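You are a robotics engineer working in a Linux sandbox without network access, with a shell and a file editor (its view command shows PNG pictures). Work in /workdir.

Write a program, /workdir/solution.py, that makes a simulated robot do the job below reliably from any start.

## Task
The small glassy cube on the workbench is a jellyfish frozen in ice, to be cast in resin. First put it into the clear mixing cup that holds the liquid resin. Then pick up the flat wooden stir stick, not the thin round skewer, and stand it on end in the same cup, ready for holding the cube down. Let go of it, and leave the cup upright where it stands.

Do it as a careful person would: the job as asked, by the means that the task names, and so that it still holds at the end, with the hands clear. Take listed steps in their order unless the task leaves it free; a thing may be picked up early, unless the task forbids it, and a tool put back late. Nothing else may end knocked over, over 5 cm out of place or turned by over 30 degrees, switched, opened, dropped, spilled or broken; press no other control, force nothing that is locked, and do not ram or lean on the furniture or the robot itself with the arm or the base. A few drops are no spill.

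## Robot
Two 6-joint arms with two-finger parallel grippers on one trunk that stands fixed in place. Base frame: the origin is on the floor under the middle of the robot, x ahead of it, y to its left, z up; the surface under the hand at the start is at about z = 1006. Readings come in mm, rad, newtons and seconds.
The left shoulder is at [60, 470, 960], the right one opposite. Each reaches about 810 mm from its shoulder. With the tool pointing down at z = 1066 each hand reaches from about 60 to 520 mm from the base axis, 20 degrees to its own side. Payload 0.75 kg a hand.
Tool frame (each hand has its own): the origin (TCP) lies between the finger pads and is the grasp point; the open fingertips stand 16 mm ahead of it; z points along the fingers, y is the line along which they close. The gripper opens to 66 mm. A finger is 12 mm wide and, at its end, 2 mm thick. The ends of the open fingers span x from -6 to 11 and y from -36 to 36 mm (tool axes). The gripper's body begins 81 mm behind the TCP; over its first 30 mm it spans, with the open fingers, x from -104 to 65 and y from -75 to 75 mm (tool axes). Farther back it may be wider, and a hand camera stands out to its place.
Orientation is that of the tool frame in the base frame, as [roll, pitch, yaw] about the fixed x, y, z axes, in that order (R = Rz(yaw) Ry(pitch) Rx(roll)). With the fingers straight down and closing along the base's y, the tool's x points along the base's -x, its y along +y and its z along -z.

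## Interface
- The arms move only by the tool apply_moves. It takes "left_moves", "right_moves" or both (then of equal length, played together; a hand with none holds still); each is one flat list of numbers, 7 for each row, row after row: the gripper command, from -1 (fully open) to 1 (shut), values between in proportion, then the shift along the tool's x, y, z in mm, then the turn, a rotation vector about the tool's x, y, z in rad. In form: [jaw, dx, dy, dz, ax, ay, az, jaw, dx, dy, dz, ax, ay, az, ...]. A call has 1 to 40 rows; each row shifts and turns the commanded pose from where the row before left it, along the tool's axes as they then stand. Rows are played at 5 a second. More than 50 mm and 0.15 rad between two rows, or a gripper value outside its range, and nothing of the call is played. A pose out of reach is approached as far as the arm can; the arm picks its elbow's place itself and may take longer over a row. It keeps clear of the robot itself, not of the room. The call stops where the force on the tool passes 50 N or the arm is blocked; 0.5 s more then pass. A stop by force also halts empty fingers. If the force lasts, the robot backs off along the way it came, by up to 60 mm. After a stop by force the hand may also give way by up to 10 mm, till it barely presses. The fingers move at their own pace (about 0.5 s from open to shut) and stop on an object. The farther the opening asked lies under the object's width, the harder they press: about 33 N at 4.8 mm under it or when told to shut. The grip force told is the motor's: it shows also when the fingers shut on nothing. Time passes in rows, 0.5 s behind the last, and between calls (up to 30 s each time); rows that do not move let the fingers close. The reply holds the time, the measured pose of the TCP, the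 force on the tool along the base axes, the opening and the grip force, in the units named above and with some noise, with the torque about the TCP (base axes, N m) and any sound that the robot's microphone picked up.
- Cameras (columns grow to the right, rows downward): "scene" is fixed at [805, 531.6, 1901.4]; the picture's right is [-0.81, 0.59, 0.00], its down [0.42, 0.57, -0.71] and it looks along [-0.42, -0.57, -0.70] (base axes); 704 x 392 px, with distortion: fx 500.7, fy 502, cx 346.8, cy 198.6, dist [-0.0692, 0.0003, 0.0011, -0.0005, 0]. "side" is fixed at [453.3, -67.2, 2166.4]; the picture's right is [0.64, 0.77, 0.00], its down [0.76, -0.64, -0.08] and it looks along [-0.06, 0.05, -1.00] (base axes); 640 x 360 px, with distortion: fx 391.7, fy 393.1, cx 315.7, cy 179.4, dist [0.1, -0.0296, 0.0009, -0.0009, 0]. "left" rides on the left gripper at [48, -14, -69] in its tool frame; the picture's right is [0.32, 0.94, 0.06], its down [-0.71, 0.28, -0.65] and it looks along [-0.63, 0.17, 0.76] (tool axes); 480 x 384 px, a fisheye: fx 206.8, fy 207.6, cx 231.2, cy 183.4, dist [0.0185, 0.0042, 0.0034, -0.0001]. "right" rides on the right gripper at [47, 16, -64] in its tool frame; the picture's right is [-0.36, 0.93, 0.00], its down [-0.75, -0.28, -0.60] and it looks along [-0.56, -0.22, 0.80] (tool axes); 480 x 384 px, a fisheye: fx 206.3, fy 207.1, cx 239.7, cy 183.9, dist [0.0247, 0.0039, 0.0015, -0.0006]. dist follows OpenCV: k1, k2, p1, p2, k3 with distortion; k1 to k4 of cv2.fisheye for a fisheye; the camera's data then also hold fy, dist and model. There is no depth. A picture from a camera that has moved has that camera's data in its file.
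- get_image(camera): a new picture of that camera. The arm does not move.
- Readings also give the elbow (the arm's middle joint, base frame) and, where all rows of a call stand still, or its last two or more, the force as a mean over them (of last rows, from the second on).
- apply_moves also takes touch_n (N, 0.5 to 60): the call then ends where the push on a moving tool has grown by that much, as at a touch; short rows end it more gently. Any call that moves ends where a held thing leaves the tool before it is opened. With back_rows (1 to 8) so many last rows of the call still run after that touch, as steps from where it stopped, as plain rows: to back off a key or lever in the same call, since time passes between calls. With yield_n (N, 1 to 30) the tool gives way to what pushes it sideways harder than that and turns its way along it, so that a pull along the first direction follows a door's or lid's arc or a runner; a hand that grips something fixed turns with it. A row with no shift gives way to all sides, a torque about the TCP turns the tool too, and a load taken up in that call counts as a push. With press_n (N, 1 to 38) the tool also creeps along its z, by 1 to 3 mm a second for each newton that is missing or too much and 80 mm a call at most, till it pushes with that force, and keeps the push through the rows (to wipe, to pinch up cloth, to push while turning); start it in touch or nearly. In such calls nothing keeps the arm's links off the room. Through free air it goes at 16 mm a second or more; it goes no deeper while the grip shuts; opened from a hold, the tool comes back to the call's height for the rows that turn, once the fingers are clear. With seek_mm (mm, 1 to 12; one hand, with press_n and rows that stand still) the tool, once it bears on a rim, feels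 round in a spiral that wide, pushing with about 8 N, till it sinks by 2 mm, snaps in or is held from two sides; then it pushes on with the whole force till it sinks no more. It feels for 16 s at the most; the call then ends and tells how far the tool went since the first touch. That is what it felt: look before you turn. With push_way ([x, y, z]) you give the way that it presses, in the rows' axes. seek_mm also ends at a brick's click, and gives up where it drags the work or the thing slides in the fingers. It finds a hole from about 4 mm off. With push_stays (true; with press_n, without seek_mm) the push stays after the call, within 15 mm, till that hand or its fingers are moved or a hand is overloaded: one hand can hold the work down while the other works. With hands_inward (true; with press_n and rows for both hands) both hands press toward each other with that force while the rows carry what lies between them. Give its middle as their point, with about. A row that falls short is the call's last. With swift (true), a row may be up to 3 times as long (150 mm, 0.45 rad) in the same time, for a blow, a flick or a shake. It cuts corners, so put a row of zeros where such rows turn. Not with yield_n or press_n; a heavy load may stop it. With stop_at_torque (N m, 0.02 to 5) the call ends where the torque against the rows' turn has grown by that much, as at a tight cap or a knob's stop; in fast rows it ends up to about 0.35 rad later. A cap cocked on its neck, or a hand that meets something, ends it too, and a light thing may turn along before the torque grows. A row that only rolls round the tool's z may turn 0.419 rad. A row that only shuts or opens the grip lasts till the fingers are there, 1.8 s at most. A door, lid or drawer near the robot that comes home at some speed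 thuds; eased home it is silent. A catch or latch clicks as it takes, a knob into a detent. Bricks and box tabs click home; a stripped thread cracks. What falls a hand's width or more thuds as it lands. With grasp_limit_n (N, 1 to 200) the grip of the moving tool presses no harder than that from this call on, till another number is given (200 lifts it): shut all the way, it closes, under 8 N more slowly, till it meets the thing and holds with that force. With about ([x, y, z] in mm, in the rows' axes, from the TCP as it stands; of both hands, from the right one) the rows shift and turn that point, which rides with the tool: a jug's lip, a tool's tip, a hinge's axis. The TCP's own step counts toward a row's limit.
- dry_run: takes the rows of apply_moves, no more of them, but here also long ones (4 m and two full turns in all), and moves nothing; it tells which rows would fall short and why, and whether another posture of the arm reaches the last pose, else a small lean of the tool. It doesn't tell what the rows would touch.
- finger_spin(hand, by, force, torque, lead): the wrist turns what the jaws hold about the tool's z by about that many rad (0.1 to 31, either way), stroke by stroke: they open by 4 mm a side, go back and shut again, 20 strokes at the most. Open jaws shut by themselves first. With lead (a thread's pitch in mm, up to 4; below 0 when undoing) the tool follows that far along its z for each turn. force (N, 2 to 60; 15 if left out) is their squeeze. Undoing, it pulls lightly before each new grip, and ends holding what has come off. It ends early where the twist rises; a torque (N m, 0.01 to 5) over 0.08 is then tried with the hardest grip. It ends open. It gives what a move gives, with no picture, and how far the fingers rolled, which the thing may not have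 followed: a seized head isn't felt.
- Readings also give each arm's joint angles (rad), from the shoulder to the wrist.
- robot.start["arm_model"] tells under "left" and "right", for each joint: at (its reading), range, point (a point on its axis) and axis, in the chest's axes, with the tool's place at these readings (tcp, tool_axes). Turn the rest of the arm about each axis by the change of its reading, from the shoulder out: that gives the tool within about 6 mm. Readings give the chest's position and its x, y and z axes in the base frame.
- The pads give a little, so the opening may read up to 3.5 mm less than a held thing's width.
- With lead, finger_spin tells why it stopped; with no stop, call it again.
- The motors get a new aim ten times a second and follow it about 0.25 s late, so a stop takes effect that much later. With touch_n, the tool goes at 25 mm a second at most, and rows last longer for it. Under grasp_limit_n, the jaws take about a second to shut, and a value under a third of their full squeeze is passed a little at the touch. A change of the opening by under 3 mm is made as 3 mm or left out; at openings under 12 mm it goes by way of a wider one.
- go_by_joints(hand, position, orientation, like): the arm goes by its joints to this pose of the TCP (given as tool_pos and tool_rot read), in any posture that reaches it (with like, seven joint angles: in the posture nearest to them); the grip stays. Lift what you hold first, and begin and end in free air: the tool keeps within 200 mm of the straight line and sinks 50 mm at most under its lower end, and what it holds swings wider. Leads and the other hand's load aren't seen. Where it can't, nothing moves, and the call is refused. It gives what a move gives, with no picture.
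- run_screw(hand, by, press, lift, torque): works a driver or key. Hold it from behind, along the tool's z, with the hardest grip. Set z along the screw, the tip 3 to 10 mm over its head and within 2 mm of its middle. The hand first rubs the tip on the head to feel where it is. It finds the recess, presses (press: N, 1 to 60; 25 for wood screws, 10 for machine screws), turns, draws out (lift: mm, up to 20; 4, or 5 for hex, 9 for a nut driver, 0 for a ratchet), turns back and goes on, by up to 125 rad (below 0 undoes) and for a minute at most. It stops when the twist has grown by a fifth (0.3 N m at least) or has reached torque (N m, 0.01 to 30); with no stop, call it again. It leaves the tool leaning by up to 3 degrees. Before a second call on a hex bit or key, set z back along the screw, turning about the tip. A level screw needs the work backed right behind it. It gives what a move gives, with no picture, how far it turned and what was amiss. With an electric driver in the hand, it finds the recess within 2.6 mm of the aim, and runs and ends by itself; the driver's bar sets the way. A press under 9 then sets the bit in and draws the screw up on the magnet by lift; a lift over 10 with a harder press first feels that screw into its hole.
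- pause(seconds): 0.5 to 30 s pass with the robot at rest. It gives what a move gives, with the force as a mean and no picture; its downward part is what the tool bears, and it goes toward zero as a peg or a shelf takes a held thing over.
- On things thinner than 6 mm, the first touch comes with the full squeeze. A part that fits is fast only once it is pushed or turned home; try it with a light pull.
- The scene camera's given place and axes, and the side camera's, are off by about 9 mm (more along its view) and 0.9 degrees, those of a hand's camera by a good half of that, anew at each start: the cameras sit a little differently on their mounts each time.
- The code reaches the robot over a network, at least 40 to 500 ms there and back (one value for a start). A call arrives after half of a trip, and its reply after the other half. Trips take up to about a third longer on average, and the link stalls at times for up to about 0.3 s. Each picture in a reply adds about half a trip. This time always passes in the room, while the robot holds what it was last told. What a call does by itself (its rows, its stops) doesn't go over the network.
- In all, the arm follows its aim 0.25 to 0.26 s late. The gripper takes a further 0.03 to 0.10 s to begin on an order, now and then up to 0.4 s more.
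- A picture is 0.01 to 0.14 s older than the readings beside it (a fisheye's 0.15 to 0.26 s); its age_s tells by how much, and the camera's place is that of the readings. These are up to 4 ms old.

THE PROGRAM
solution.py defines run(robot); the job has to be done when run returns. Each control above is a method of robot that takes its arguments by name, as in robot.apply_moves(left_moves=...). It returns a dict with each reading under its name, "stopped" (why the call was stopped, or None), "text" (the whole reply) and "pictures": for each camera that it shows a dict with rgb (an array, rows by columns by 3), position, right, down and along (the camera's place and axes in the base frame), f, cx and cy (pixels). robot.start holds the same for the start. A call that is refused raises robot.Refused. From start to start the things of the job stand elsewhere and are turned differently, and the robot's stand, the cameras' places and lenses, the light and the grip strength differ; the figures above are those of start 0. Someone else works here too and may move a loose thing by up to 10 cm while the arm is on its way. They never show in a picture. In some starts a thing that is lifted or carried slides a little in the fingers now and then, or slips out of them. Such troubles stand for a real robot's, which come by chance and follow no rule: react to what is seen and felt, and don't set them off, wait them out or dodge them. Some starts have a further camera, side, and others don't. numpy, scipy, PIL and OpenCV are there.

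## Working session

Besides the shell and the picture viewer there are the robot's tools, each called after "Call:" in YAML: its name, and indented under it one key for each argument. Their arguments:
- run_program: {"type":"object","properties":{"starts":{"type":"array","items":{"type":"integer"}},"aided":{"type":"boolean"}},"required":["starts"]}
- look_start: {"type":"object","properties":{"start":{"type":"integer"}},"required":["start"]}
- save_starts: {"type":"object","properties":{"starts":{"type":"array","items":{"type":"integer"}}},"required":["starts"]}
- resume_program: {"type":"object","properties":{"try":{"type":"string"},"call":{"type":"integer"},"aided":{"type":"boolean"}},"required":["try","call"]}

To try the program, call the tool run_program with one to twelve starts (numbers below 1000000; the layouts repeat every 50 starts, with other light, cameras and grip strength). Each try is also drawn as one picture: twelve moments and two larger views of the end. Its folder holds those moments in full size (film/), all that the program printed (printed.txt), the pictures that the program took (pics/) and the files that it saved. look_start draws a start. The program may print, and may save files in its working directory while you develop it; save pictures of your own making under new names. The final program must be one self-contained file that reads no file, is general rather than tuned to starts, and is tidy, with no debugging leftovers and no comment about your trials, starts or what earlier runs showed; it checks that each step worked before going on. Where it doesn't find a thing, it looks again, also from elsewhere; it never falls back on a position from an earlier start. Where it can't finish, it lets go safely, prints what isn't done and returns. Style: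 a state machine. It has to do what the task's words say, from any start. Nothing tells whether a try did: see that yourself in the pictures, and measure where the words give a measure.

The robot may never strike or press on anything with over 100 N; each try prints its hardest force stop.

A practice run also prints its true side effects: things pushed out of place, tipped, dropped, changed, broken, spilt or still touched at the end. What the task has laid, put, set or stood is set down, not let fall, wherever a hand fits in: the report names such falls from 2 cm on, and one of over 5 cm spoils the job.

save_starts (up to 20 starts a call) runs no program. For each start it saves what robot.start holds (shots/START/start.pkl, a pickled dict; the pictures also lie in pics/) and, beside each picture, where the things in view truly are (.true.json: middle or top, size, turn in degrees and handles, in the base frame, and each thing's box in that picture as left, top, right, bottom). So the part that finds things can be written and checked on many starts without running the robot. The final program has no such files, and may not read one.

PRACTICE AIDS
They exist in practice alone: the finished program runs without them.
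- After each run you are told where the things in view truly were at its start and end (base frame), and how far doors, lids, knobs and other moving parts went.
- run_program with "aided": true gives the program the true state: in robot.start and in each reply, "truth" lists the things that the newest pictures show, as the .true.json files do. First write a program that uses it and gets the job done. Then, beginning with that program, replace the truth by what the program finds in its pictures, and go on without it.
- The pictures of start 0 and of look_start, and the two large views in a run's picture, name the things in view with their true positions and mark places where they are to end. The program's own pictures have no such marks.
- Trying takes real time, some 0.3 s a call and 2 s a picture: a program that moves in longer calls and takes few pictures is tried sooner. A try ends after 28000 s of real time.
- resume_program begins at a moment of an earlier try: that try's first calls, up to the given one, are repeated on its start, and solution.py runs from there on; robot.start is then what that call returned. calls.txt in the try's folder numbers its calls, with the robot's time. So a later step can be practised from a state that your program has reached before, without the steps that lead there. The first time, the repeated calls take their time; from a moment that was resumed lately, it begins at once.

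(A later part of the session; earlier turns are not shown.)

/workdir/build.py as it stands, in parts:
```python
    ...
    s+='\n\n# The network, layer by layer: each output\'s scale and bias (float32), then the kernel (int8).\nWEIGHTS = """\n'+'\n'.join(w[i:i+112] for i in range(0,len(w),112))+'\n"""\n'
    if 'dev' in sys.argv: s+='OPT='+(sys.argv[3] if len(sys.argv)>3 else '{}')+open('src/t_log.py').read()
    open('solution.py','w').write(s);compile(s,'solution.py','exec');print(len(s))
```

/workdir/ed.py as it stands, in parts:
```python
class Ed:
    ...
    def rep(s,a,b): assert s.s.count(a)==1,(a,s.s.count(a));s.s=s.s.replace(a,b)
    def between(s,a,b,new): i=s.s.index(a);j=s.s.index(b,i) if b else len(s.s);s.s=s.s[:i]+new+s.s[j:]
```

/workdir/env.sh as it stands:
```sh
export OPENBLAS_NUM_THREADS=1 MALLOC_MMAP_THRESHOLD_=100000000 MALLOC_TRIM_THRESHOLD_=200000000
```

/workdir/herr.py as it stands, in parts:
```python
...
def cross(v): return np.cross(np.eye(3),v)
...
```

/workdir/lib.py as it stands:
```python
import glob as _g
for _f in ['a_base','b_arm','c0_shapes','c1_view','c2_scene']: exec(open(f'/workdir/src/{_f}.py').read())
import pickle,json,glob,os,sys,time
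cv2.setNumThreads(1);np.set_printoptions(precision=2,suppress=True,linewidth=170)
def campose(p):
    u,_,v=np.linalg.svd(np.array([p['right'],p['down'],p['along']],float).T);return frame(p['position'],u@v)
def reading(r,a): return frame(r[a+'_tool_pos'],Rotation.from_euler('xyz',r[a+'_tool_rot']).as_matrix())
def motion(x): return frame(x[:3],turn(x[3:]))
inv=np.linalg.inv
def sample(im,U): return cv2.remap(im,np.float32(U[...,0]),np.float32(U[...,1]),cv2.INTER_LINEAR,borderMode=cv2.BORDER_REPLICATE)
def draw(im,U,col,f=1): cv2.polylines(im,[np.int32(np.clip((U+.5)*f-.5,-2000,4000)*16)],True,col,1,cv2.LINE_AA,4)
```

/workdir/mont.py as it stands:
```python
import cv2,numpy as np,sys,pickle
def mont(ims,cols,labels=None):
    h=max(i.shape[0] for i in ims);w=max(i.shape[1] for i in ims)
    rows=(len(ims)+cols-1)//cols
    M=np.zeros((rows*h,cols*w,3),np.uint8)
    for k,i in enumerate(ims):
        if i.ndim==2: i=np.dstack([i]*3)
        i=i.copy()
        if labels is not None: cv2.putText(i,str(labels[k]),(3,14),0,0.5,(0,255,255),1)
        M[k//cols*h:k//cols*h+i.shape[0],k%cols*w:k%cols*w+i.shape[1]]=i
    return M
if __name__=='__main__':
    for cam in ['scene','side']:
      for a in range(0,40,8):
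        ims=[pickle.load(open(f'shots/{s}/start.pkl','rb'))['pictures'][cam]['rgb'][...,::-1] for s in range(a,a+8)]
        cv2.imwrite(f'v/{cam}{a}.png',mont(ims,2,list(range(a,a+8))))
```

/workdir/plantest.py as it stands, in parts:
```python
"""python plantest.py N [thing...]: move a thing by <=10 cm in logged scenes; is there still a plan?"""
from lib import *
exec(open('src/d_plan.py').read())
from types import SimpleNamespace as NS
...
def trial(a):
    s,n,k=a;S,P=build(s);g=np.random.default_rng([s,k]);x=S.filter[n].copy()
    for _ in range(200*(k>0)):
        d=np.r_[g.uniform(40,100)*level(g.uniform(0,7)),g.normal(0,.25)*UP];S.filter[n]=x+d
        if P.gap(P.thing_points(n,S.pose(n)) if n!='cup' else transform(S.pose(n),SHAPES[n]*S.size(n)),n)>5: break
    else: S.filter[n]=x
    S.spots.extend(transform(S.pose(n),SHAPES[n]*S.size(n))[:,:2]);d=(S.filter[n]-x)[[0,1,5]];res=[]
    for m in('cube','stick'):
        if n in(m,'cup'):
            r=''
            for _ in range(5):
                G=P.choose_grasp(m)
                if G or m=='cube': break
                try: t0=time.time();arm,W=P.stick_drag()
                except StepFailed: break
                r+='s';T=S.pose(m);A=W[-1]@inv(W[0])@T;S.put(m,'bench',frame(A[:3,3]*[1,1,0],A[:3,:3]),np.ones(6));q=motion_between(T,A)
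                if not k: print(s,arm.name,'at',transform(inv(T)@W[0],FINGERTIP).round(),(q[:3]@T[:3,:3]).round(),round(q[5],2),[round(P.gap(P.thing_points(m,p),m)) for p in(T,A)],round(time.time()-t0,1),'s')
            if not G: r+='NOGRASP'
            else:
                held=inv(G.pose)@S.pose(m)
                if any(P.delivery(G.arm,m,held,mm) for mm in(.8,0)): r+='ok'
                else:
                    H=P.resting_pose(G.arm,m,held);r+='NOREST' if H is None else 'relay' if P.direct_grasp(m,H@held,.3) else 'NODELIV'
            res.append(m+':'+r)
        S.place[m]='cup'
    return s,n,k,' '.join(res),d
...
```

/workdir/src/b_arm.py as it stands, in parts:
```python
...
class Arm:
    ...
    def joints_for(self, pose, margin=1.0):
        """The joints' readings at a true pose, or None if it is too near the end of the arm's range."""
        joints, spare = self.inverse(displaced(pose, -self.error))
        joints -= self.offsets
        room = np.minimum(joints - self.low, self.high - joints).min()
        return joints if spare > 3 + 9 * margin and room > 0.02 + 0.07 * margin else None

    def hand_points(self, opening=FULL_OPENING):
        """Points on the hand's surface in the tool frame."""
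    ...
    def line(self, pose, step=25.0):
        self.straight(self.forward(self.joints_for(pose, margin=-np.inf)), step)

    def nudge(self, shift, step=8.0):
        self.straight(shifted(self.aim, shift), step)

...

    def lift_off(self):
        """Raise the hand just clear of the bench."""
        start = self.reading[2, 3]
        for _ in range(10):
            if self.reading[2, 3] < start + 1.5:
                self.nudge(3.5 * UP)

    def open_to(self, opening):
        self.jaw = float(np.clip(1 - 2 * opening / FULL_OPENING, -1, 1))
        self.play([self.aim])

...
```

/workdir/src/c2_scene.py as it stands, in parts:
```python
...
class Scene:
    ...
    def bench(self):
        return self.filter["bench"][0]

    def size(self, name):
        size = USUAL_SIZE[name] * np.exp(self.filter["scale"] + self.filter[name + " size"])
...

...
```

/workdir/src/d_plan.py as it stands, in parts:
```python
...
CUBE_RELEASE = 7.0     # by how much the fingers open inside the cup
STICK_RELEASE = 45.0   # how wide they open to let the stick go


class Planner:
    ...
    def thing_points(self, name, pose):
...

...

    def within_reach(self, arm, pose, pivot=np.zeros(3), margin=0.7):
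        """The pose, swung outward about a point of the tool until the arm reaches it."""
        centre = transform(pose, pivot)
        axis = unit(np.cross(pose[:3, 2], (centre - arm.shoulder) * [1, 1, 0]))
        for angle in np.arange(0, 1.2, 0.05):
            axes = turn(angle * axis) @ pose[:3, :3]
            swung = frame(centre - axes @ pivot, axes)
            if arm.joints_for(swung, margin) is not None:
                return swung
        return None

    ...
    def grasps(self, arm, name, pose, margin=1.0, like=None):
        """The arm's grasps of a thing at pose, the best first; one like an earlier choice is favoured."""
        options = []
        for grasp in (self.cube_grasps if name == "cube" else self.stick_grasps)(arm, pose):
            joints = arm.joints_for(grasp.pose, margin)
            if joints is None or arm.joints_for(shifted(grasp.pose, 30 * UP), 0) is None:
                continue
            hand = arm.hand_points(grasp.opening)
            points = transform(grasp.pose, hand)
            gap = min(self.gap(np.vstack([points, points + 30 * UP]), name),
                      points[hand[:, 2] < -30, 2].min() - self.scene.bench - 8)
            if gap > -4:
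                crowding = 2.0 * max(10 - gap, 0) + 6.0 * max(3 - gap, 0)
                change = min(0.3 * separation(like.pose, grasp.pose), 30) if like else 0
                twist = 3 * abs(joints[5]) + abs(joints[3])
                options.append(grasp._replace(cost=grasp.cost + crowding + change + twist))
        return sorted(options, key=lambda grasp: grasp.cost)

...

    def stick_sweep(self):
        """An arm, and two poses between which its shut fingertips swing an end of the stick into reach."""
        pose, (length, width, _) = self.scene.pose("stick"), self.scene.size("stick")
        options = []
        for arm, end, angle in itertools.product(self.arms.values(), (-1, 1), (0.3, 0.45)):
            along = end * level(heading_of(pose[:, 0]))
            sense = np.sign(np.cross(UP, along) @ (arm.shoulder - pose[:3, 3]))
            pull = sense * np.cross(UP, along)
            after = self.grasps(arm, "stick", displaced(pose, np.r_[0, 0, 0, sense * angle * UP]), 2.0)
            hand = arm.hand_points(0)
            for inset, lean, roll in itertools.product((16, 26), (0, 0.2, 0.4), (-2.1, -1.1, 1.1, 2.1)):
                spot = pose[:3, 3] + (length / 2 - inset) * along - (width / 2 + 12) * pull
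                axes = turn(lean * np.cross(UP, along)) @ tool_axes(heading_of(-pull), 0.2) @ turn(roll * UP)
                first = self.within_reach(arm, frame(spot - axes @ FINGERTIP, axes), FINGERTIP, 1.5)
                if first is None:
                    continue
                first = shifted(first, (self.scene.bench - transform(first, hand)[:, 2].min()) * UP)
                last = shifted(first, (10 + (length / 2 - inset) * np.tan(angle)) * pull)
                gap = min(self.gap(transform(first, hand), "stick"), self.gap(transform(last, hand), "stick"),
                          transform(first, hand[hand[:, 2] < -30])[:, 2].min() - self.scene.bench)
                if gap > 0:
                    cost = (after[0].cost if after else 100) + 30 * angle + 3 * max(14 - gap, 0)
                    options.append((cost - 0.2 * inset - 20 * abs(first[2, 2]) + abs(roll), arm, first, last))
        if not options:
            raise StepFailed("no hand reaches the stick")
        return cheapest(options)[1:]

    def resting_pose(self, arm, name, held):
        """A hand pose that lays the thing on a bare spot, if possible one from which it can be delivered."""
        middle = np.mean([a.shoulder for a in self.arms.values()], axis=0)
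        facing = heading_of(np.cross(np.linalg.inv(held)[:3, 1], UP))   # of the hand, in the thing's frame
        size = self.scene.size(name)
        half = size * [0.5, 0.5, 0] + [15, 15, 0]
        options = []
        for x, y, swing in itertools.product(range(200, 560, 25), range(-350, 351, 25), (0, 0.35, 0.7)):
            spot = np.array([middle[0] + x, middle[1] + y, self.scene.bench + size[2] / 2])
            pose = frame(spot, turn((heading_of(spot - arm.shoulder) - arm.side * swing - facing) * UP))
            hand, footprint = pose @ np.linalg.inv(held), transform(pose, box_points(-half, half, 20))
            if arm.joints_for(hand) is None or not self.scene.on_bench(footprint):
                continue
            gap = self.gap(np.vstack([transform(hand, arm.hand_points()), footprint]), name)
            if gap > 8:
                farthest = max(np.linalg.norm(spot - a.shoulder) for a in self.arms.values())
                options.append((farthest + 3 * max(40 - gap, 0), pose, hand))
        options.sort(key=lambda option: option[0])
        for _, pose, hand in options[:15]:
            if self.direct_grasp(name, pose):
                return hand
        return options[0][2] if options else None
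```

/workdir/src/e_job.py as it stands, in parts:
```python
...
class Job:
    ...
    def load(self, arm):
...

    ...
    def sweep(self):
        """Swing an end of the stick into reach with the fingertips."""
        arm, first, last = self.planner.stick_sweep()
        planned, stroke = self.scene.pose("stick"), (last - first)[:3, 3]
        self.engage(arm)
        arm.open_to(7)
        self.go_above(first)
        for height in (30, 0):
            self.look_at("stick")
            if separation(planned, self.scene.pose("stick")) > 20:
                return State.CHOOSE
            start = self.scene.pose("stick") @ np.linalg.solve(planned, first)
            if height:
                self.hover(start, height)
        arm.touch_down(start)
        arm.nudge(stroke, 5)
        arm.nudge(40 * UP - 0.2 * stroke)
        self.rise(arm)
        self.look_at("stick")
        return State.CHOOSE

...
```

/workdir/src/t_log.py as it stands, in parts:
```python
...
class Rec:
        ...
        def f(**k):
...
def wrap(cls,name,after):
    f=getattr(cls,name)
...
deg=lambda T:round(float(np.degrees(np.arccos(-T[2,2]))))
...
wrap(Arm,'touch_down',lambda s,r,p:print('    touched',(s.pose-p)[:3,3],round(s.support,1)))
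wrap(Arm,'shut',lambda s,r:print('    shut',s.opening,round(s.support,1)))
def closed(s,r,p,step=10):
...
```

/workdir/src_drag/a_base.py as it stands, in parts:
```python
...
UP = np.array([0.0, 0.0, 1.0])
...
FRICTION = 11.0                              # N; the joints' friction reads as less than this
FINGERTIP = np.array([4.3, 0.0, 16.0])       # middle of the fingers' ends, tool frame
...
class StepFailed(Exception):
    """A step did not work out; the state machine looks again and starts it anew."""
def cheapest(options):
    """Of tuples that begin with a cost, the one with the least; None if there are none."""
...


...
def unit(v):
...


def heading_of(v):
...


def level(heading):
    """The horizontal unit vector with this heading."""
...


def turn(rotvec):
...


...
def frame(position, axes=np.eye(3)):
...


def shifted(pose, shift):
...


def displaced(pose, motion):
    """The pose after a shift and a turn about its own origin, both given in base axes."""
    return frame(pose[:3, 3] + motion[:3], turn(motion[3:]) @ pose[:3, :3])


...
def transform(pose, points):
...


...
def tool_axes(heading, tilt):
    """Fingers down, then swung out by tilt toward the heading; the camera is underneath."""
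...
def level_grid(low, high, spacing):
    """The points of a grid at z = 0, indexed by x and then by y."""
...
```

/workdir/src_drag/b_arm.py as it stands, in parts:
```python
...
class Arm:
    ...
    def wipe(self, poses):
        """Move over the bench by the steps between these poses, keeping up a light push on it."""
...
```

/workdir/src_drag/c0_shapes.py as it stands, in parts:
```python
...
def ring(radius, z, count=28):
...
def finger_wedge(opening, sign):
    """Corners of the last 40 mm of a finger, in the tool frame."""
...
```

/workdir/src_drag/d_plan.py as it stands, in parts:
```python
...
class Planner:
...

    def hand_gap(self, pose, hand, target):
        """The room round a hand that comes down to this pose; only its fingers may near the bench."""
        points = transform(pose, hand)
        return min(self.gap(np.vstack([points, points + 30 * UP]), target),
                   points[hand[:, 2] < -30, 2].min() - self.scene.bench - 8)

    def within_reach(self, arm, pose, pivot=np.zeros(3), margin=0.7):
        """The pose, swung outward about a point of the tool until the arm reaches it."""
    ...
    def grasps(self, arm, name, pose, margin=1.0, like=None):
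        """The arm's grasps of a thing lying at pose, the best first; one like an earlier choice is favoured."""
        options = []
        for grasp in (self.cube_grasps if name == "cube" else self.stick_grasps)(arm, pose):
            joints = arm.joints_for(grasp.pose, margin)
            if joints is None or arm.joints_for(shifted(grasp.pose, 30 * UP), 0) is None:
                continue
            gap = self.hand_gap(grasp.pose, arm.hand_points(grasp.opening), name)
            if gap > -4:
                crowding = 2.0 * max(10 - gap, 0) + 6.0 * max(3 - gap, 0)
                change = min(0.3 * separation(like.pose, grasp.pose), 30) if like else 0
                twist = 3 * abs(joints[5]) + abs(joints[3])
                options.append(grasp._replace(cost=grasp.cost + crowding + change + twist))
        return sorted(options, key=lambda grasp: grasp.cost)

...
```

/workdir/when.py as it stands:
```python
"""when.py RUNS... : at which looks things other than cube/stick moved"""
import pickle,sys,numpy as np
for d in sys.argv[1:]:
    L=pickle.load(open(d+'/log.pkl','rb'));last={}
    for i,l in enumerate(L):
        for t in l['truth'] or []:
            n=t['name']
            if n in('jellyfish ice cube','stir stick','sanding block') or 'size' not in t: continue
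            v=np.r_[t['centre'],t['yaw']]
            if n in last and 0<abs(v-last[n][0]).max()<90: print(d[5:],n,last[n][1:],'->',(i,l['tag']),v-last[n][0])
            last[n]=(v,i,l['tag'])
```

Call:
run_program:
  starts: [480,482,484,530,532,534,580,582,584]
  aided: true

```text
start 480: the program ran to its end; ended at 305 s after 240 calls; force stops 0; side effects: none; picture: runs/038_start480/film.png
truly, at the start (base frame, mm): jellyfish ice cube middle [558.0, -275.0, 1042.0], turned 96.0 degrees; mixing cup middle [687.0, -372.0, 1088.0], turned -86.0 degrees; stir stick middle [600.0, -572.0, 1024.0], turned -93.0 degrees; stick tin middle [544.0, -578.0, 1080.0], turned -55.0 degrees; measuring beaker middle [642.0, 402.0, 1060.0], turned -87.0 degrees; blue dye bottle cap middle [671.0, -277.0, 1135.0], turned -50.0 degrees; blue dye bottle middle [671.0, -277.0, 1081.0], turned -50.0 degrees
truly, at the end (base frame, mm): jellyfish ice cube middle [698.0, -368.0, 1097.0], turned -32.0 degrees; mixing cup middle [687.0, -372.0, 1088.0], turned -86.0 degrees; stir stick middle [653.0, -382.0, 1128.0], turned 15.0 degrees; stick tin middle [537.0, -580.0, 1080.0], turned -56.0 degrees; blue dye bottle cap middle [671.0, -277.0, 1135.0], turned -50.0 degrees; measuring beaker middle [642.0, 402.0, 1060.0], turned -87.0 degrees
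truly, parts that move: kitchen scale tare button slides from 0 (shut) to 2 (open) mm: -0 at the start, -0 to -0 on the way, -0 at the end
Done: put the cube into the cup
Done: stand the stir stick in the cup

start 482: the program ran to its end; ended at 245 s after 246 calls; force stops 0; side effects: none; picture: runs/038_start482/film.png
truly, at the start (base frame, mm): jellyfish ice cube middle [457.0, 578.0, 1031.0], turned 179.0 degrees; mixing cup middle [689.0, 417.0, 1077.0], turned -142.0 degrees; stir stick middle [653.0, 194.0, 1013.0], turned -89.0 degrees; vent valve middle [681.0, -418.0, 1184.0], turned to 0.0 degrees (shut 0.0, open 90.0); pump valve middle [698.0, -501.0, 1184.0], turned to 0.0 degrees (shut 0.0, open 90.0)
truly, at the end (base frame, mm): jellyfish ice cube middle [703.0, 416.0, 1086.0], turned 178.0 degrees; mixing cup middle [689.0, 417.0, 1077.0], turned -142.0 degrees; stir stick middle [658.0, 422.0, 1114.0], turned 33.0 degrees; stick tin middle [593.0, 205.0, 1068.0], turned -141.0 degrees; vent valve middle [681.0, -418.0, 1184.0], turned to 0.0 degrees (shut 0.0, open 90.0)
truly, parts that move: vent valve turns from 0 (shut) to 90 (open) degrees: 0 at the start, 0 to 0 on the way, 0 at the end; pump valve turns from 0 (shut) to 90 (open) degrees: 0 at the start, 0 to 0 on the way, 0 at the end; kitchen scale tare button slides from 0 (shut) to 2 (open) mm: -0 at the start, -0 to -0 on the way, -0 at the end
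Done: put the cube into the cup
Done: stand the stir stick in the cup

start 484: the program ran to its end; ended at 257 s after 264 calls; force stops 0; side effects: none; picture: runs/038_start484/film.png
truly, at the start (base frame, mm): jellyfish ice cube middle [455.0, -66.0, 1006.0], turned 44.0 degrees; mixing cup middle [645.0, -174.0, 1052.0], turned 21.0 degrees; stir stick middle [629.0, -413.0, 988.0], turned -85.0 degrees; stick tin middle [572.0, -406.0, 1044.0], turned -81.0 degrees; measuring beaker middle [586.0, 548.0, 1023.0], turned -42.0 degrees; ice cube mould middle [635.0, 437.0, 1014.0], turned -27.0 degrees
truly, at the end (base frame, mm): jellyfish ice cube middle [657.0, -170.0, 1062.0], turned 26.0 degrees; mixing cup middle [645.0, -174.0, 1052.0], turned 21.0 degrees; stir stick middle [617.0, -189.0, 1089.0], turned -161.0 degrees; stick tin middle [533.0, -407.0, 1044.0], turned -80.0 degrees
truly, parts that move: kitchen scale tare button slides from 0 (shut) to 2 (open) mm: -0 at the start, -0 to -0 on the way, -0 at the end; curing box drawer slides from 0 (shut) to 131 (open) mm: 0 at the start, 0 to 0 on the way, 0 at the end
Done: put the cube into the cup
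Done: stand the stir stick in the cup

start 530: the program ran to its end; ended at 282 s after 240 calls; force stops 0; side effects: none; picture: runs/038_start530/film.png
truly, at the start (base frame, mm): jellyfish ice cube middle [558.0, -275.0, 1042.0], turned 96.0 degrees; mixing cup middle [687.0, -372.0, 1088.0], turned -86.0 degrees; stir stick middle [600.0, -572.0, 1024.0], turned -93.0 degrees; stick tin middle [544.0, -578.0, 1080.0], turned -55.0 degrees; measuring beaker middle [642.0, 402.0, 1060.0], turned -87.0 degrees; blue dye bottle cap middle [671.0, -277.0, 1135.0], turned -50.0 degrees; blue dye bottle middle [671.0, -277.0, 1081.0], turned -50.0 degrees
truly, at the end (base frame, mm): jellyfish ice cube middle [701.0, -366.0, 1098.0], turned 115.0 degrees; mixing cup middle [687.0, -372.0, 1088.0], turned -86.0 degrees; stir stick middle [658.0, -385.0, 1126.0], turned -18.0 degrees; stick tin middle [544.0, -578.0, 1080.0], turned -55.0 degrees; blue dye bottle cap middle [671.0, -277.0, 1135.0], turned -50.0 degrees; measuring beaker middle [642.0, 402.0, 1060.0], turned -87.0 degrees
truly, parts that move: kitchen scale tare button slides from 0 (shut) to 2 (open) mm: -0 at the start, -0 to -0 on the way, -0 at the end
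Done: put the cube into the cup
Done: stand the stir stick in the cup

start 532: the program ran to its end; ended at 696 s after 540 calls; force stops 0; side effects: none; picture: runs/038_start532/film.png
truly, at the start (base frame, mm): jellyfish ice cube middle [457.0, 578.0, 1031.0], turned 179.0 degrees; mixing cup middle [689.0, 417.0, 1077.0], turned -142.0 degrees; stir stick middle [653.0, 194.0, 1013.0], turned -89.0 degrees; vent valve middle [681.0, -418.0, 1184.0], turned to 0.0 degrees (shut 0.0, open 90.0); pump valve middle [698.0, -501.0, 1184.0], turned to 0.0 degrees (shut 0.0, open 90.0)
truly, at the end (base frame, mm): jellyfish ice cube middle [703.0, 419.0, 1086.0], turned 99.0 degrees; mixing cup middle [689.0, 417.0, 1077.0], turned -142.0 degrees; stir stick middle [657.0, 414.0, 1116.0], turned -37.0 degrees; vent valve middle [681.0, -418.0, 1184.0], turned to 0.0 degrees (shut 0.0, open 90.0); stick tin middle [596.0, 206.0, 1068.0], turned -142.0 degrees
truly, parts that move: vent valve turns from 0 (shut) to 90 (open) degrees: 0 at the start, 0 to 0 on the way, 0 at the end; pump valve turns from 0 (shut) to 90 (open) degrees: 0 at the start, 0 to 0 on the way, 0 at the end; kitchen scale tare button slides from 0 (shut) to 2 (open) mm: -0 at the start, -0 to -0 on the way, -0 at the end
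Done: put the cube into the cup
Done: stand the stir stick in the cup

start 534: the program ran to its end; ended at 780 s after 572 calls; force stops 0; side effects: none; picture: runs/038_start534/film.png
truly, at the start (base frame, mm): jellyfish ice cube middle [455.0, -66.0, 1006.0], turned 44.0 degrees; mixing cup middle [645.0, -174.0, 1052.0], turned 21.0 degrees; stir stick middle [629.0, -413.0, 988.0], turned -85.0 degrees; stick tin middle [572.0, -406.0, 1044.0], turned -81.0 degrees; measuring beaker middle [586.0, 548.0, 1023.0], turned -42.0 degrees; ice cube mould middle [635.0, 437.0, 1014.0], turned -27.0 degrees
truly, at the end (base frame, mm): jellyfish ice cube middle [659.0, -171.0, 1061.0], turned 10.0 degrees; mixing cup middle [645.0, -174.0, 1052.0], turned 21.0 degrees; stir stick middle [614.0, -181.0, 1090.0], turned -124.0 degrees; stick tin middle [569.0, -406.0, 1044.0], turned -81.0 degrees
truly, parts that move: kitchen scale tare button slides from 0 (shut) to 2 (open) mm: -0 at the start, -0 to -0 on the way, -0 at the end; curing box drawer slides from 0 (shut) to 131 (open) mm: 0 at the start, 0 to 0 on the way, 0 at the end
LIFT failed: stopped in row 1 (right hand): the held thing left the tool; the commanded pose is now the measured one
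Done: put the cube into the cup
Done: stand the stir stick in the cup

start 580: the program ran to its end; ended at 246 s after 233 calls; force stops 0; side effects: none; picture: runs/038_start580/film.png
truly, at the start (base frame, mm): jellyfish ice cube middle [558.0, -275.0, 1042.0], turned 96.0 degrees; mixing cup middle [687.0, -372.0, 1088.0], turned -86.0 degrees; stir stick middle [600.0, -572.0, 1024.0], turned -93.0 degrees; stick tin middle [544.0, -578.0, 1080.0], turned -55.0 degrees; measuring beaker middle [642.0, 402.0, 1060.0], turned -87.0 degrees; blue dye bottle cap middle [671.0, -277.0, 1135.0], turned -50.0 degrees; blue dye bottle middle [671.0, -277.0, 1081.0], turned -50.0 degrees
truly, at the end (base frame, mm): jellyfish ice cube middle [699.0, -369.0, 1094.0], turned -76.0 degrees; mixing cup middle [687.0, -372.0, 1088.0], turned -86.0 degrees; stir stick middle [654.0, -377.0, 1126.0], turned 52.0 degrees; stick tin middle [541.0, -579.0, 1080.0], turned -55.0 degrees; blue dye bottle cap middle [671.0, -277.0, 1135.0], turned -50.0 degrees; measuring beaker middle [642.0, 402.0, 1060.0], turned -87.0 degrees
truly, parts that move: kitchen scale tare button slides from 0 (shut) to 2 (open) mm: -0 at the start, -0 to -0 on the way, -0 at the end
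Done: put the cube into the cup
Done: stand the stir stick in the cup

start 582: the program ran to its end; ended at 267 s after 243 calls; force stops 0; side effects: none; picture: runs/038_start582/film.png
truly, at the start (base frame, mm): jellyfish ice cube middle [457.0, 578.0, 1031.0], turned 179.0 degrees; mixing cup middle [689.0, 417.0, 1077.0], turned -142.0 degrees; stir stick middle [653.0, 194.0, 1013.0], turned -89.0 degrees; vent valve middle [681.0, -418.0, 1184.0], turned to 0.0 degrees (shut 0.0, open 90.0); pump valve middle [698.0, -501.0, 1184.0], turned to 0.0 degrees (shut 0.0, open 90.0)
truly, at the end (base frame, mm): jellyfish ice cube middle [703.0, 418.0, 1086.0], turned -177.0 degrees; mixing cup middle [689.0, 417.0, 1077.0], turned -142.0 degrees; stir stick middle [657.0, 414.0, 1113.0], turned 4.0 degrees; vent valve middle [681.0, -418.0, 1184.0], turned to 0.0 degrees (shut 0.0, open 90.0); stick tin middle [596.0, 207.0, 1068.0], turned -142.0 degrees; pump valve middle [698.0, -501.0, 1184.0], turned to 0.0 degrees (shut 0.0, open 90.0)
truly, parts that move: vent valve turns from 0 (shut) to 90 (open) degrees: 0 at the start, 0 to 0 on the way, 0 at the end; pump valve turns from 0 (shut) to 90 (open) degrees: 0 at the start, 0 to 0 on the way, 0 at the end; kitchen scale tare button slides from 0 (shut) to 2 (open) mm: -0 at the start, -0 to -0 on the way, -0 at the end
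Done: put the cube into the cup
Done: stand the stir stick in the cup

start 584: the program ran to its end; ended at 262 s after 264 calls; force stops 0; side effects: none; picture: runs/038_start584/film.png
truly, at the start (base frame, mm): jellyfish ice cube middle [455.0, -66.0, 1006.0], turned 44.0 degrees; mixing cup middle [645.0, -174.0, 1052.0], turned 21.0 degrees; stir stick middle [629.0, -413.0, 988.0], turned -85.0 degrees; stick tin middle [572.0, -406.0, 1044.0], turned -81.0 degrees; measuring beaker middle [586.0, 548.0, 1023.0], turned -42.0 degrees; ice cube mould middle [635.0, 437.0, 1014.0], turned -27.0 degrees
truly, at the end (base frame, mm): jellyfish ice cube middle [657.0, -168.0, 1061.0], turned 21.0 degrees; mixing cup middle [645.0, -174.0, 1052.0], turned 21.0 degrees; stir stick middle [617.0, -189.0, 1089.0], turned 165.0 degrees; stick tin middle [540.0, -405.0, 1044.0], turned -80.0 degrees
truly, parts that move: kitchen scale tare button slides from 0 (shut) to 2 (open) mm: -0 at the start, -0 to -0 on the way, -0 at the end; curing box drawer slides from 0 (shut) to 131 (open) mm: 0 at the start, 0 to 0 on the way, 0 at the end
Done: put the cube into the cup
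Done: stand the stir stick in the cup
```

```bash
cd /workdir && . ./env.sh && python when.py runs/038*; for s in 484 584 534 532; do echo == $s; grep -E "^[A-Z]{4,}" runs/038_start$s/out.txt | awk '{printf "%s:%s ", $1,$2}'; echo; done; sed -n '/^SWEEP/,/^CARRY/p' runs/038_start484/out.txt | cut -c1-190
```

```text
038_start480 stick tin (55, 'sweep') -> (56, 'sweep') [-1.  0.  0.  0.]
038_start480 stick tin (75, 'grip') -> (76, 'lift') [-6. -2.  0. -1.]
038_start480 tongs (75, 'grip') -> (76, 'lift') [ 2.  2.  0. -1.]
038_start482 stick tin (55, 'sweep') -> (56, 'sweep') [-7. -3.  0. -1.]
038_start482 stick tin (75, 'grip') -> (76, 'lift') [-2. -2.  0.  1.]
038_start484 stick tin (55, 'sweep') -> (56, 'sweep') [-17.  -1.   0.   1.]
038_start484 stick tin (75, 'sweep') -> (76, 'sweep') [-22.   0.   0.   0.]
038_start530 tongs (60, 'grip') -> (61, 'lift') [0. 1. 0. 0.]
038_start532 stick tin (42, 'sweep') -> (43, 'sweep') [-4. -2.  0.  0.]
038_start532 stick tin (57, 'grip') -> (58, 'lift') [-2. -2.  0. -1.]
038_start532 tongs (57, 'grip') -> (58, 'lift') [ 0.  1.  0. -1.]
038_start534 stick tin (42, 'sweep') -> (43, 'sweep') [-3.  0.  0.  0.]
038_start580 stick tin (55, 'sweep') -> (56, 'sweep') [-2.  0.  0.  0.]
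038_start580 stick tin (75, 'grip') -> (76, 'lift') [-1. -1.  0.  0.]
038_start582 stick tin (55, 'sweep') -> (56, 'sweep') [-5. -2.  0. -1.]
038_start582 stick tin (75, 'grip') -> (76, 'lift') [-1. -1.  0.  0.]
038_start584 stick tin (55, 'sweep') -> (56, 'sweep') [-15.  -1.   0.   3.]
038_start584 stick tin (75, 'sweep') -> (76, 'sweep') [-16.   2.   0.  -2.]
038_start584 stick tin (95, 'grip') -> (96, 'lift') [-1.  0.  0.  0.]
== 484
SURVEY:0 WITHDRAW:0 CHOOSE:9 APPROACH:9 GRIP:29 LIFT:40 CARRY:49 INSERT:62 RETREAT:68 VERIFY:69 CHOOSE:74 SWEEP:85 CHOOSE:110 SWEEP:121 CHOOSE:147 APPROACH:147 GRIP:166 LIFT:180 CARRY:192 INSERT:205 RETREAT:229 WATCH:232 CHOOSE:264 WITHDRAW:264 
== 584
SURVEY:0 WITHDRAW:0 CHOOSE:9 APPROACH:9 GRIP:30 LIFT:41 CARRY:49 INSERT:62 RETREAT:71 VERIFY:72 CHOOSE:77 SWEEP:88 CHOOSE:116 SWEEP:127 CHOOSE:151 APPROACH:151 GRIP:171 LIFT:194 CARRY:205 INSERT:218 RETREAT:235 WATCH:238 CHOOSE:264 WITHDRAW:264 
== 534
SURVEY:0 WITHDRAW:0 CHOOSE:8 APPROACH:8 GRIP:25 LIFT:37 CARRY:45 INSERT:55 RETREAT:62 VERIFY:63 CHOOSE:67 SWEEP:76 CHOOSE:109 APPROACH:109 GRIP:128 LIFT:143 LIFT:failed: RECOVER:146 SURVEY:148 WITHDRAW:148 CHOOSE:154 APPROACH:154 GRIP:171 LIFT:194 CARRY:203 INSERT:214 RETREAT:239 WATCH:242 CHOOSE:572 WITHDRAW:572 
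== 532
SURVEY:0 WITHDRAW:0 CHOOSE:8 APPROACH:8 GRIP:25 LIFT:35 CARRY:42 INSERT:53 RETREAT:59 VERIFY:60 CHOOSE:64 SWEEP:73 CHOOSE:100 APPROACH:100 GRIP:117 LIFT:142 CARRY:156 INSERT:167 RETREAT:184 WATCH:186 CHOOSE:540 WITHDRAW:540 
SWEEP 85 t 85.4 cpu 18.3
    look 92 51 cup:+9988[-1.2 -1.6 -1.8] stick:+.747[-1.7 -3.  -1.7] tin:+.989[-1.1 -2.3 -2.4]
    look 98 55 cup:+998.[-1.  -1.4 -2.1] stick:+7759[-1.7 -2.  -2.1] tin:+9885[-0.8 -2.5 -2.8]
    touched [ 1.8 -1.8  0.7] 0.1
    look 110 59 cup:+9988[-1.1 -1.7 -2.2] stick:MM+.747[-1.2 -3.5 -2.3] tin:MMM+.889[-1.6 -2.8 -3. ]
CHOOSE 110 t 109.4 cpu 20.3
    grasp None
    look 116 63 cup:+9989[-1.3 -1.3 -2.1] stick:+8643[-1.3 -3.  -2.2] tin:+3889[-1.5 -2.7 -2.9]
    look 121 67 cup:+9989[-1.4 -1.2 -2.1] stick:+8643[-1.4 -3.  -2.1] tin:+3889[-1.4 -2.9 -2.8]
    grasp None
SWEEP 121 t 116.6 cpu 21.6
    look 128 71 cup:+9989[-1.3 -1.6 -2.1] stick:M+.747[-1.3 -3.3 -2.2] tin:+.889[-1.4 -3.4 -2.9]
    look 134 75 cup:+998.[-1.  -1.6 -2.4] stick:+7749[-1.  -3.1 -2.5] tin:+9886[-1.2 -3.3 -3.2]
    touched [ 1.5 -0.9 -0.1] 4.2
    look 147 79 cup:+9989[-1.  -1.8 -2.3] stick:MM+.648[-0.4 -2.  -2.6] tin:MMM+.989[-1.2 -2.8 -3.3]
CHOOSE 147 t 141.3 cpu 23.8
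    grasp ('right', 20, 'tilt', 30, array([ 580. , -491.3, 1002.2]), 'changed', None, 'tip', array([ -74.2,  -32.8, -141.3]), 'skew', -30.6)
APPROACH 147 t 141.3 cpu 24.1
    look 154 83 cup:+9988[-0.9 -1.7 -2.3] stick:+.648[-0.2 -1.9 -2.5] tin:+.989[-1.  -2.5 -3.3]
    grasp ('right', 20, 'tilt', 30, array([ 580.3, -491.2, 1002.2]), 'changed', 0.5, 'tip', array([ -83.5,   -5. , -146.3]), 'skew', -9.7)
    look 160 87 cup:+9988[-0.8 -1.6 -2.5] stick:+7649[-0.2 -3.1 -2.7] tin:+9889[-0.9 -2.4 -3.5]
    grasp ('right', 21, 'tilt', 30, array([ 580.6, -492.7, 1002.1]), 'changed', 1.9, 'tip', array([-37.7,   0.8, -64.5]), 'skew', -1.9)
    look 166 91 cup:+9988[-1.  -1.7 -2.3] stick:+5649[-0.3 -3.1 -2.4] tin:+9888[-1.  -2.8 -3. ]
    grasp ('right', 20, 'tilt', 30, array([ 580.8, -492.7, 1002.4]), 'changed', 0.7, 'tip', array([-15.5,  -0.6, -25.9]), 'skew', -0.2)
GRIP 166 t 154.7 cpu 26.8
    touched [1.5 0.3 0.4] -5.1
    look 175 95 cup:+9988[-0.9 -1.7 -2.4] stick:+5649[-0.3 -3.6 -2.4] tin:+8886[-1.1 -3.2 -3. ]
    grasp ('right', 20, 'tilt', 30, array([ 581.1, -493.4, 1002.3]), 'changed', 1.0, 'tip', array([-1.6, -1.2,  0.1]), 'skew', -0.7)
    shut 21.8 3.0
LIFT 180 t 168.9 cpu 27.7
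    sidestep [0. 0. 0.] [-0.  -0.  -4.6] gap 1.0 7.3
    sidestep [ 5.  -0.6  0. ] [-0.  -0.  -2.3] gap 7.4 15.6
    look 192 99 cup:+998.[-1.2 -1.7 -2.2] stick:+8849[-0.7 -2.8 -1.4] held[-58.9   0.4  54.2] pitch -31 tin:+.989[-1.4 -2.4 -2.6]
    delivery (12, [70, 65, 65, 65, 65, 65], 'off', 575)
CARRY 192 t 178.3 cpu 28.5
```

```bash
cd /workdir && . ./env.sh && cat > vsweep.py <<'EOF'
"""vsweep.py RUNS: top view of each sweep (truth before/after, fingertip at start)"""
from lib import *
from mont import mont
ims=[];tt=[]
for d in sys.argv[1:]:
    L=pickle.load(open(d+'/log.pkl','rb'));cur={};E=[]
    for l in L:
        for t in l['truth'] or []: cur[t['name']]=t
        if 'est' in l: E.append((l,dict(cur)))
    for (a,A),(b,B),(c,_) in zip(E,E[1:],E[2:]):
        if a['tag']==b['tag']=='sweep' and c['tag']!='sweep':
            o=np.array(A['stir stick']['centre'][:2]);im=np.full((330,400,3),255,'u1');px=lambda p:np.int32((-(np.atleast_2d(p)[:,:2]-o)*1.3)[:,::-1]+[200,120])
            e=a['est'];arm='left' if o[1]>0 else 'right';sh=np.array([60,470*np.sign(o[1])]);g=level_grid((120,-870),(910,870),4)
            m=np.unpackbits(e['room']['low'])[:g[...,0].size].reshape(g.shape[:2])>0
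            for p in px(g[m]): cv2.circle(im,tuple(map(int,p)),3,(200,200,255),-1)
            for T,col in((A,(0,140,0)),(B,(255,0,0))):
                for n,N in(('stick','stir stick'),('tin','stick tin')):
                    if N in T: t=T[N];cv2.polylines(im,[cv2.convexHull(px(transform(frame(t['centre'],turn(np.radians(t['yaw'])*UP)),SHAPES[n]*t['size'])))],True,col)
            off=e['pose']['stick'][:3,3]-A['stir stick']['centre']
            for s in(1,-1): cv2.polylines(im,[cv2.convexHull(px(transform(e['hand'][arm],finger_wedge(7,s)[:4])-off))],True,(0,0,0))
            cv2.line(im,tuple(map(int,px(o)[0])),tuple(map(int,px(sh)[0])),(180,180,180))
            ims.append(im);tt.append(f"{d[-3:]} {B['stir stick']['yaw']-A['stir stick']['yaw']:.0f}")
cv2.imwrite('v/a.png',mont(ims,4,tt))
EOF
python vsweep.py runs/038*; sed -n '/^GRIP 128/,/^APPROACH/p' runs/038_start534/out.txt | cut -c1-190
```

```text
GRIP 128 t 151.1 cpu 20.6
    touched [ 1.9 -0.  -0.3] 5.1
    look 138 57 cup:+987[ 1.1 -5.2 -2. ] stick:+439[ 1.3 -8.1 -1.7] tin:+88.[ 0.8 -6.3 -2.8]
    grasp ('right', 20, 'tilt', 30, array([ 608.3, -496.9, 1003.1]), 'changed', 1.3, 'tip', array([-1.2, -1.4,  0.3]), 'skew', -0.1)
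    shut 22.0 4.8
LIFT 143 t 168.5 cpu 21.3
    sidestep [ 4.9 -0.8  0. ] [ 0.  -0.  -2.3] gap -0.0 8.0
  > 146 ['stopped in row 1 (right hand): the held thing left the tool; the commanded pose is now the measured one']
LIFT failed: stopped in row 1 (right hand): the held thing left the tool; the commanded pose is now the measured one
RECOVER 146 t 171.9 cpu 21.3
SURVEY 148 t 174.2 cpu 21.3
WITHDRAW 148 t 174.2 cpu 21.3
    in cup stick 0.38 bench 2.82
    look 154 60 cup:+988[ 0.8 -5.8 -2.7] stick:D+534[ 14.8  -0.4 -16.1] tin:+989[-0.5 -5.9 -3.8]
CHOOSE 154 t 183.1 cpu 21.9
    grasp ('right', 33, 'tilt', 39, array([ 626.8, -493.5, 1001.9]), 'changed', None, 'tip', array([-263.8,  355. , -187.1]), 'skew', -50.6)
APPROACH 154 t 183.1 cpu 22.2
```

View /workdir/v/a.png

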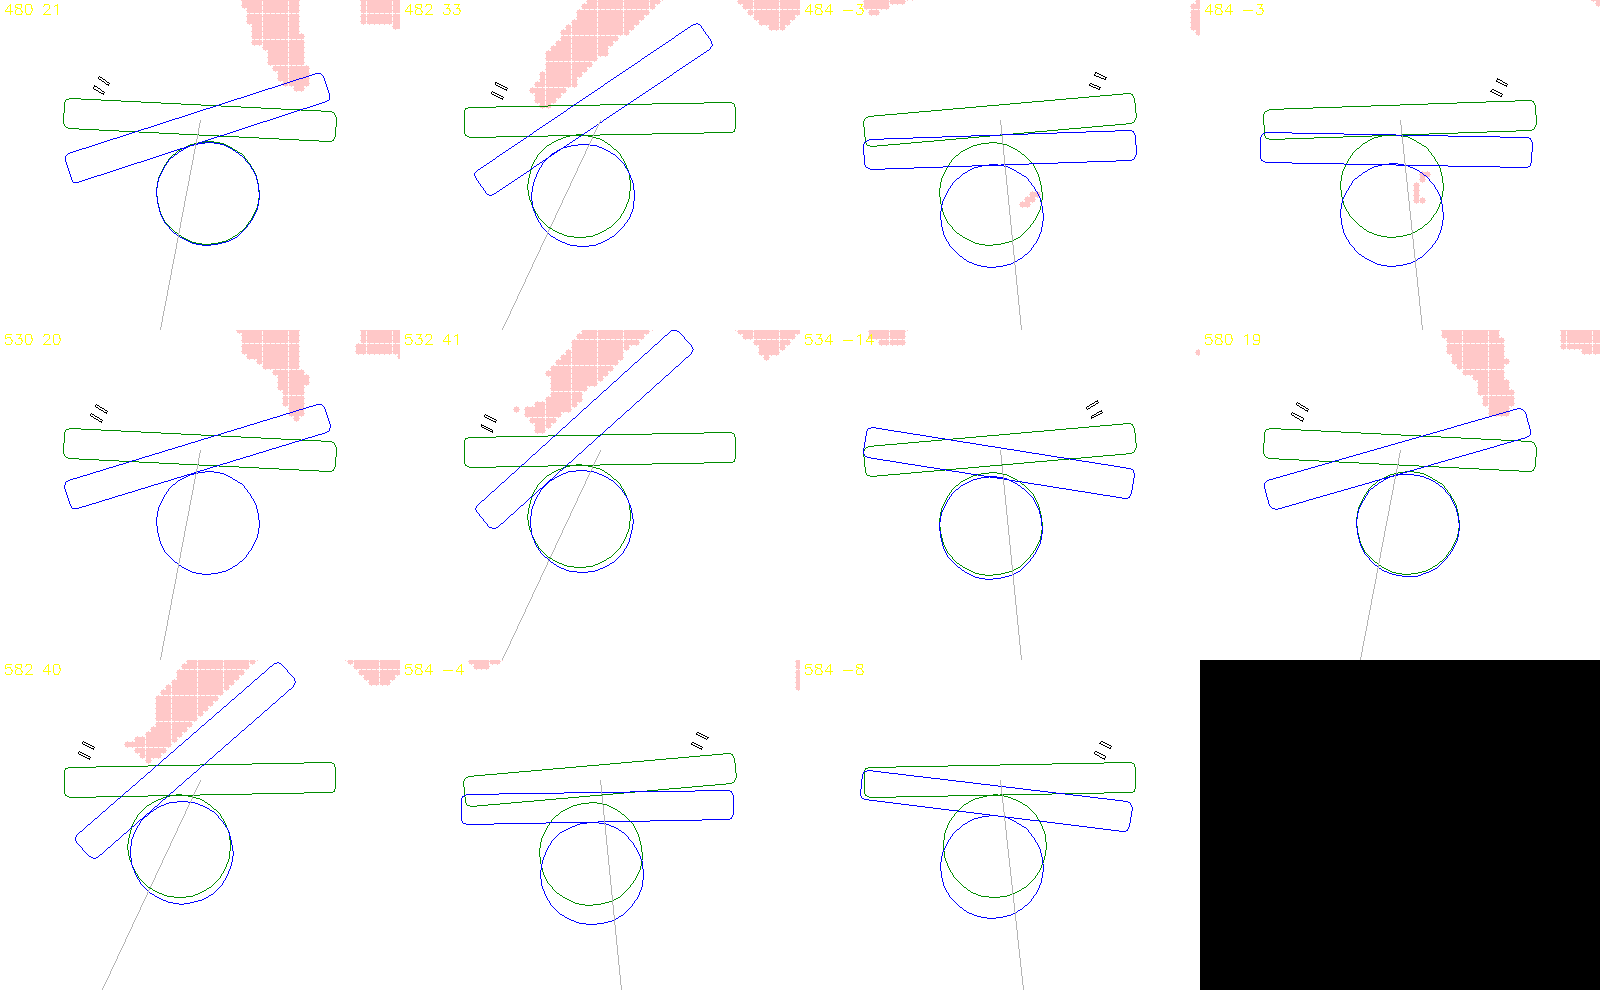

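```bash
cd /workdir && . ./env.sh && mkdir -p src_bak5 && cp src/*.py src_bak5/ && cat > /tmp/e3.py <<'EOF'
from ed import Ed
with Ed('src/a_base.py') as e:
    e.rep('''def displaced(pose, motion):''','''def swung(pose, rotvec, pivot):
    """The pose after a turn about a point."""
    return frame(pivot, turn(rotvec)) @ shifted(pose, -pivot)


def displaced(pose, motion):''')
with Ed('src/d_plan.py') as e:
    e.rep('''STICK_RELEASE = 45.0   # how wide they open to let the stick go
''','''STICK_RELEASE = 45.0   # how wide they open to let the stick go
SWEEP_OPENING = 7.0    # how far apart they stand to push it
''')
    e.rep('''            axes = turn(angle * axis) @ pose[:3, :3]
            swung = frame(centre - axes @ pivot, axes)
            if arm.joints_for(swung, margin) is not None:
                return swung
''','''            leaning = swung(pose, angle * axis, centre)
            if arm.joints_for(leaning, margin) is not None:
                return leaning
''')
    e.rep('''            hand = arm.hand_points(grasp.opening)
            points = transform(grasp.pose, hand)
            gap = min(self.gap(np.vstack([points, points + 30 * UP]), name),
                      points[hand[:, 2] < -30, 2].min() - self.scene.bench - 8)
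''','''            gap = self.hand_gap(grasp.pose, arm.hand_points(grasp.opening), name)
''')
    e.rep('''    def within_reach(self''','''    def hand_gap(self, pose, hand, target):
        """The room round a hand that comes down to this pose; only its fingers may near the bench."""
        points = transform(pose, hand)
        return min(self.gap(np.vstack([points, points + 30 * UP]), target),
                   points[hand[:, 2] < -30, 2].min() - self.scene.bench - 8)

    def within_reach(self''')
    e.between('    def stick_sweep(self','    def resting_pose','''    def pushes(self, arm, start, stroke, outward):
        """Hand poses, with their costs, from which the fingertips can make this stroke on the bench."""
        hand = arm.hand_points(SWEEP_OPENING)
        for lean, roll in itertools.product((0, 0.2, 0.4), (-2.1, -1.1, 0, 1.1, 2.1)):
            axes = tool_axes(heading_of(start - arm.shoulder), 0.2) @ turn(roll * UP)
            pose = swung(frame(start - axes @ FINGERTIP, axes), lean * np.cross(UP, outward), start)
            for shift in (stroke, -stroke):
                if pose is not None:
                    pose = self.within_reach(arm, shifted(pose, shift), FINGERTIP, 2.0)
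            if pose is not None:
                pose = shifted(pose, (self.scene.bench - transform(pose, hand)[:, 2].min()) * UP)
                gap = min(self.hand_gap(shifted(pose, part * stroke), hand, "stick") for part in (0, 0.5, 1))
                if gap > 0:
                    yield 3 * max(14 - gap, 0) + 20 * pose[2, 2] + abs(roll), pose

    def stick_sweep(self):
        """An arm, a pose and a stroke by which the fingertips swing the stick round into reach."""
        pose, (length, width, _) = self.scene.pose("stick"), self.scene.size("stick")
        options = []
        for arm, end, sense, angle in itertools.product(self.arms.values(), (-1, 1), (-1, 1), (0.3, 0.45, 0.6)):
            along, swing = end * level(heading_of(pose[:, 0])), sense * angle * UP
            # Pushed at one end, the stick turns about the other, or else about what it meets.
            pivot = pose[:3, 3] - 0.45 * length * along
            gaps = [self.gap(self.thing_points("stick", swung(pose, part * swing, pivot)), "stick")
                    for part in np.linspace(0, 1, 7)]
            meets = min(gaps) < min(gaps[0], 5) - 2
            if meets:
                pivot = pose[:3, 3]
            after = swung(pose, swing, pivot)
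            if grasps := self.grasps(arm, "stick", after, 2.5):
                outlook = grasps[0].cost
            else:
                outlook = np.linalg.norm(transform(after, ring(length, 0, 2)) - arm.shoulder, axis=1).min()
            spot, push = pose[:3, 3] + 0.4 * length * along, sense * np.cross(UP, along)
            stroke = turn(swing) @ (spot - pivot) + pivot - spot + 8 * push
            for effort, start in self.pushes(arm, spot - (width / 2 + 13) * push, stroke, along):
                options.append((outlook + effort + 30 * angle + 40 * meets, arm, start, stroke))
        if not options:
            raise StepFailed("no hand reaches the stick")
        return cheapest(options)[1:]

''')
with Ed('src/b_arm.py') as e:
    e.rep('    def lift_off','''    def wipe(self, stroke):
        """Move along the bench in short stages, keeping up a light push on it."""
        stages = int(np.linalg.norm(stroke) / 8) + 1
        for _ in range(stages):
            self.nudge(stroke / stages + np.clip((self.support - FRICTION) / 2, -3, 3) * UP, 4)

    def lift_off''')
with Ed('src/e_job.py') as e:
    e.rep('''        """Swing an end of the stick into reach with the fingertips."""
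        arm, first, last = self.planner.stick_sweep()
        planned, stroke = self.scene.pose("stick"), (last - first)[:3, 3]
''','''        """Swing the stick round into reach with the fingertips."""
        arm, first, stroke = self.planner.stick_sweep()
        planned = self.scene.pose("stick")
''')
    e.rep('arm.open_to(7)','arm.open_to(SWEEP_OPENING)')
    e.rep('arm.nudge(stroke, 5)','arm.wipe(stroke)')
    e.rep('arm.nudge(40 * UP - 0.2 * stroke)','arm.nudge(40 * UP - 10 * unit(stroke))')
with Ed('src/t_log.py') as e:
    e.rep("wrap(Arm,'shut'",'''wrap(Planner,'stick_sweep',lambda s,r:print('    sweep',r[0].name,'tilt',deg(r[1]),'at',transform(np.linalg.solve(s.scene.pose('stick'),r[1]),FINGERTIP),'stroke',r[2]))
wrap(Arm,'nudge',lambda s,r,d,step=0:s.robot.tag=='sweep' and print('      nudge',d,s.pose[:3,3],round(s.support)))
wrap(Arm,'shut\'''')
with Ed('plantest.py') as e:
    e.between("                try: t0=time","            if not G: r+=","""                try: t0=time.time();arm,f,l=P.stick_sweep()
                except StepFailed: break
                T=S.pose(m);p=transform(f,FINGERTIP);u=transform(inv(T),p);A=np.sign(u[0])*T[:3,0];N=-np.sign(u[1])*T[:3,1];g0=P.gap(P.thing_points(m,T),m)
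                for lev in(98,0):
                    c=T[:3,3]-lev*A;q=p+l+16*N-c;a=np.arctan2(np.cross(A,q)[2],A@q);B=swung(T,a*UP,c)
                    if min(P.gap(P.thing_points(m,swung(T,t*a*UP,c)),m) for t in(.3,.6,1))>min(g0,0)-4: break
                r+='is'[lev>0];S.put(m,'bench',frame(B[:3,3]*[1,1,0],B[:3,:3]),np.ones(6))
                if not k: print(s,arm.name,'at',u.round(),l.round(),round(a,2),lev,'tilt',np.degrees(np.arccos(-f[2,2])).round(),round(time.time()-t0,1),'s',flush=True)
""")
EOF
PYTHONPATH=. python /tmp/e3.py && awk 'length>110 {print FILENAME":"FNR":"$0}' src/[a-e]*.py; time python plantest.py 0; time python plantest.py 4 stick
```

```text
src/d_plan.py:332:        for arm, end, sense, angle in itertools.product(self.arms.values(), (-1, 1), (-1, 1), (0.3, 0.45, 0.6)):
30 right at [ 83. -24.   2.] [-33.  -3.   0.] 0.3 0 tilt 27.0 1.3 s
32 left at [ 82. -24.   2.] [-44.  -9.   0.] 0.45 0 tilt 34.0 1.1 s
34 right at [-83. -24.   1.] [-33.   1.   0.] -0.29 0 tilt 28.0 1.2 s
('cup', 'cube:ok stick:iok') 3 [(30, 0, 0, 0), (32, 0, 0, 0), (34, 0, 0, 0)]
('cup', 'cube:ok stick:ok') 36 
('stick', 'stick:NOGRASP') 15 [(3, 4, 36, -34), (10, 2, 43, 71), (19, 1, 18, 73), (19, 2, 19, 49), (19, 3, 22, 54), (21, 4, 68, 24), (24, 1, 29, 50), (30, 1, 68, 55), (30, 2, 68, 50)]
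('stick', 'stick:iNOGRASP') 2 [(0, 4, 8, 91), (18, 3, 33, 91)]
('stick', 'stick:iok') 1 [(27, 2, 22, 61)]
('stick', 'stick:ok') 115 
('stick', 'stick:sNOGRASP') 4 [(4, 3, 62, 55), (19, 4, -1, 63), (30, 4, 38, 69), (32, 2, -1, -97)]
('stick', 'stick:siNOGRASP') 1 [(30, 3, 38, 27)]
('stick', 'stick:siok') 1 [(32, 4, -42, -65)]
('stick', 'stick:sok') 15 
('stick', 'stick:ssiNOGRASP') 1 [(34, 4, 48, 1)]
('stick', 'stick:ssok') 1 [(8, 4, 29, 93)]
real	0m35.024s
user	1m6.884s
sys	0m0.082s

real	1m12.729s
user	2m20.912s
sys	0m0.165s
```

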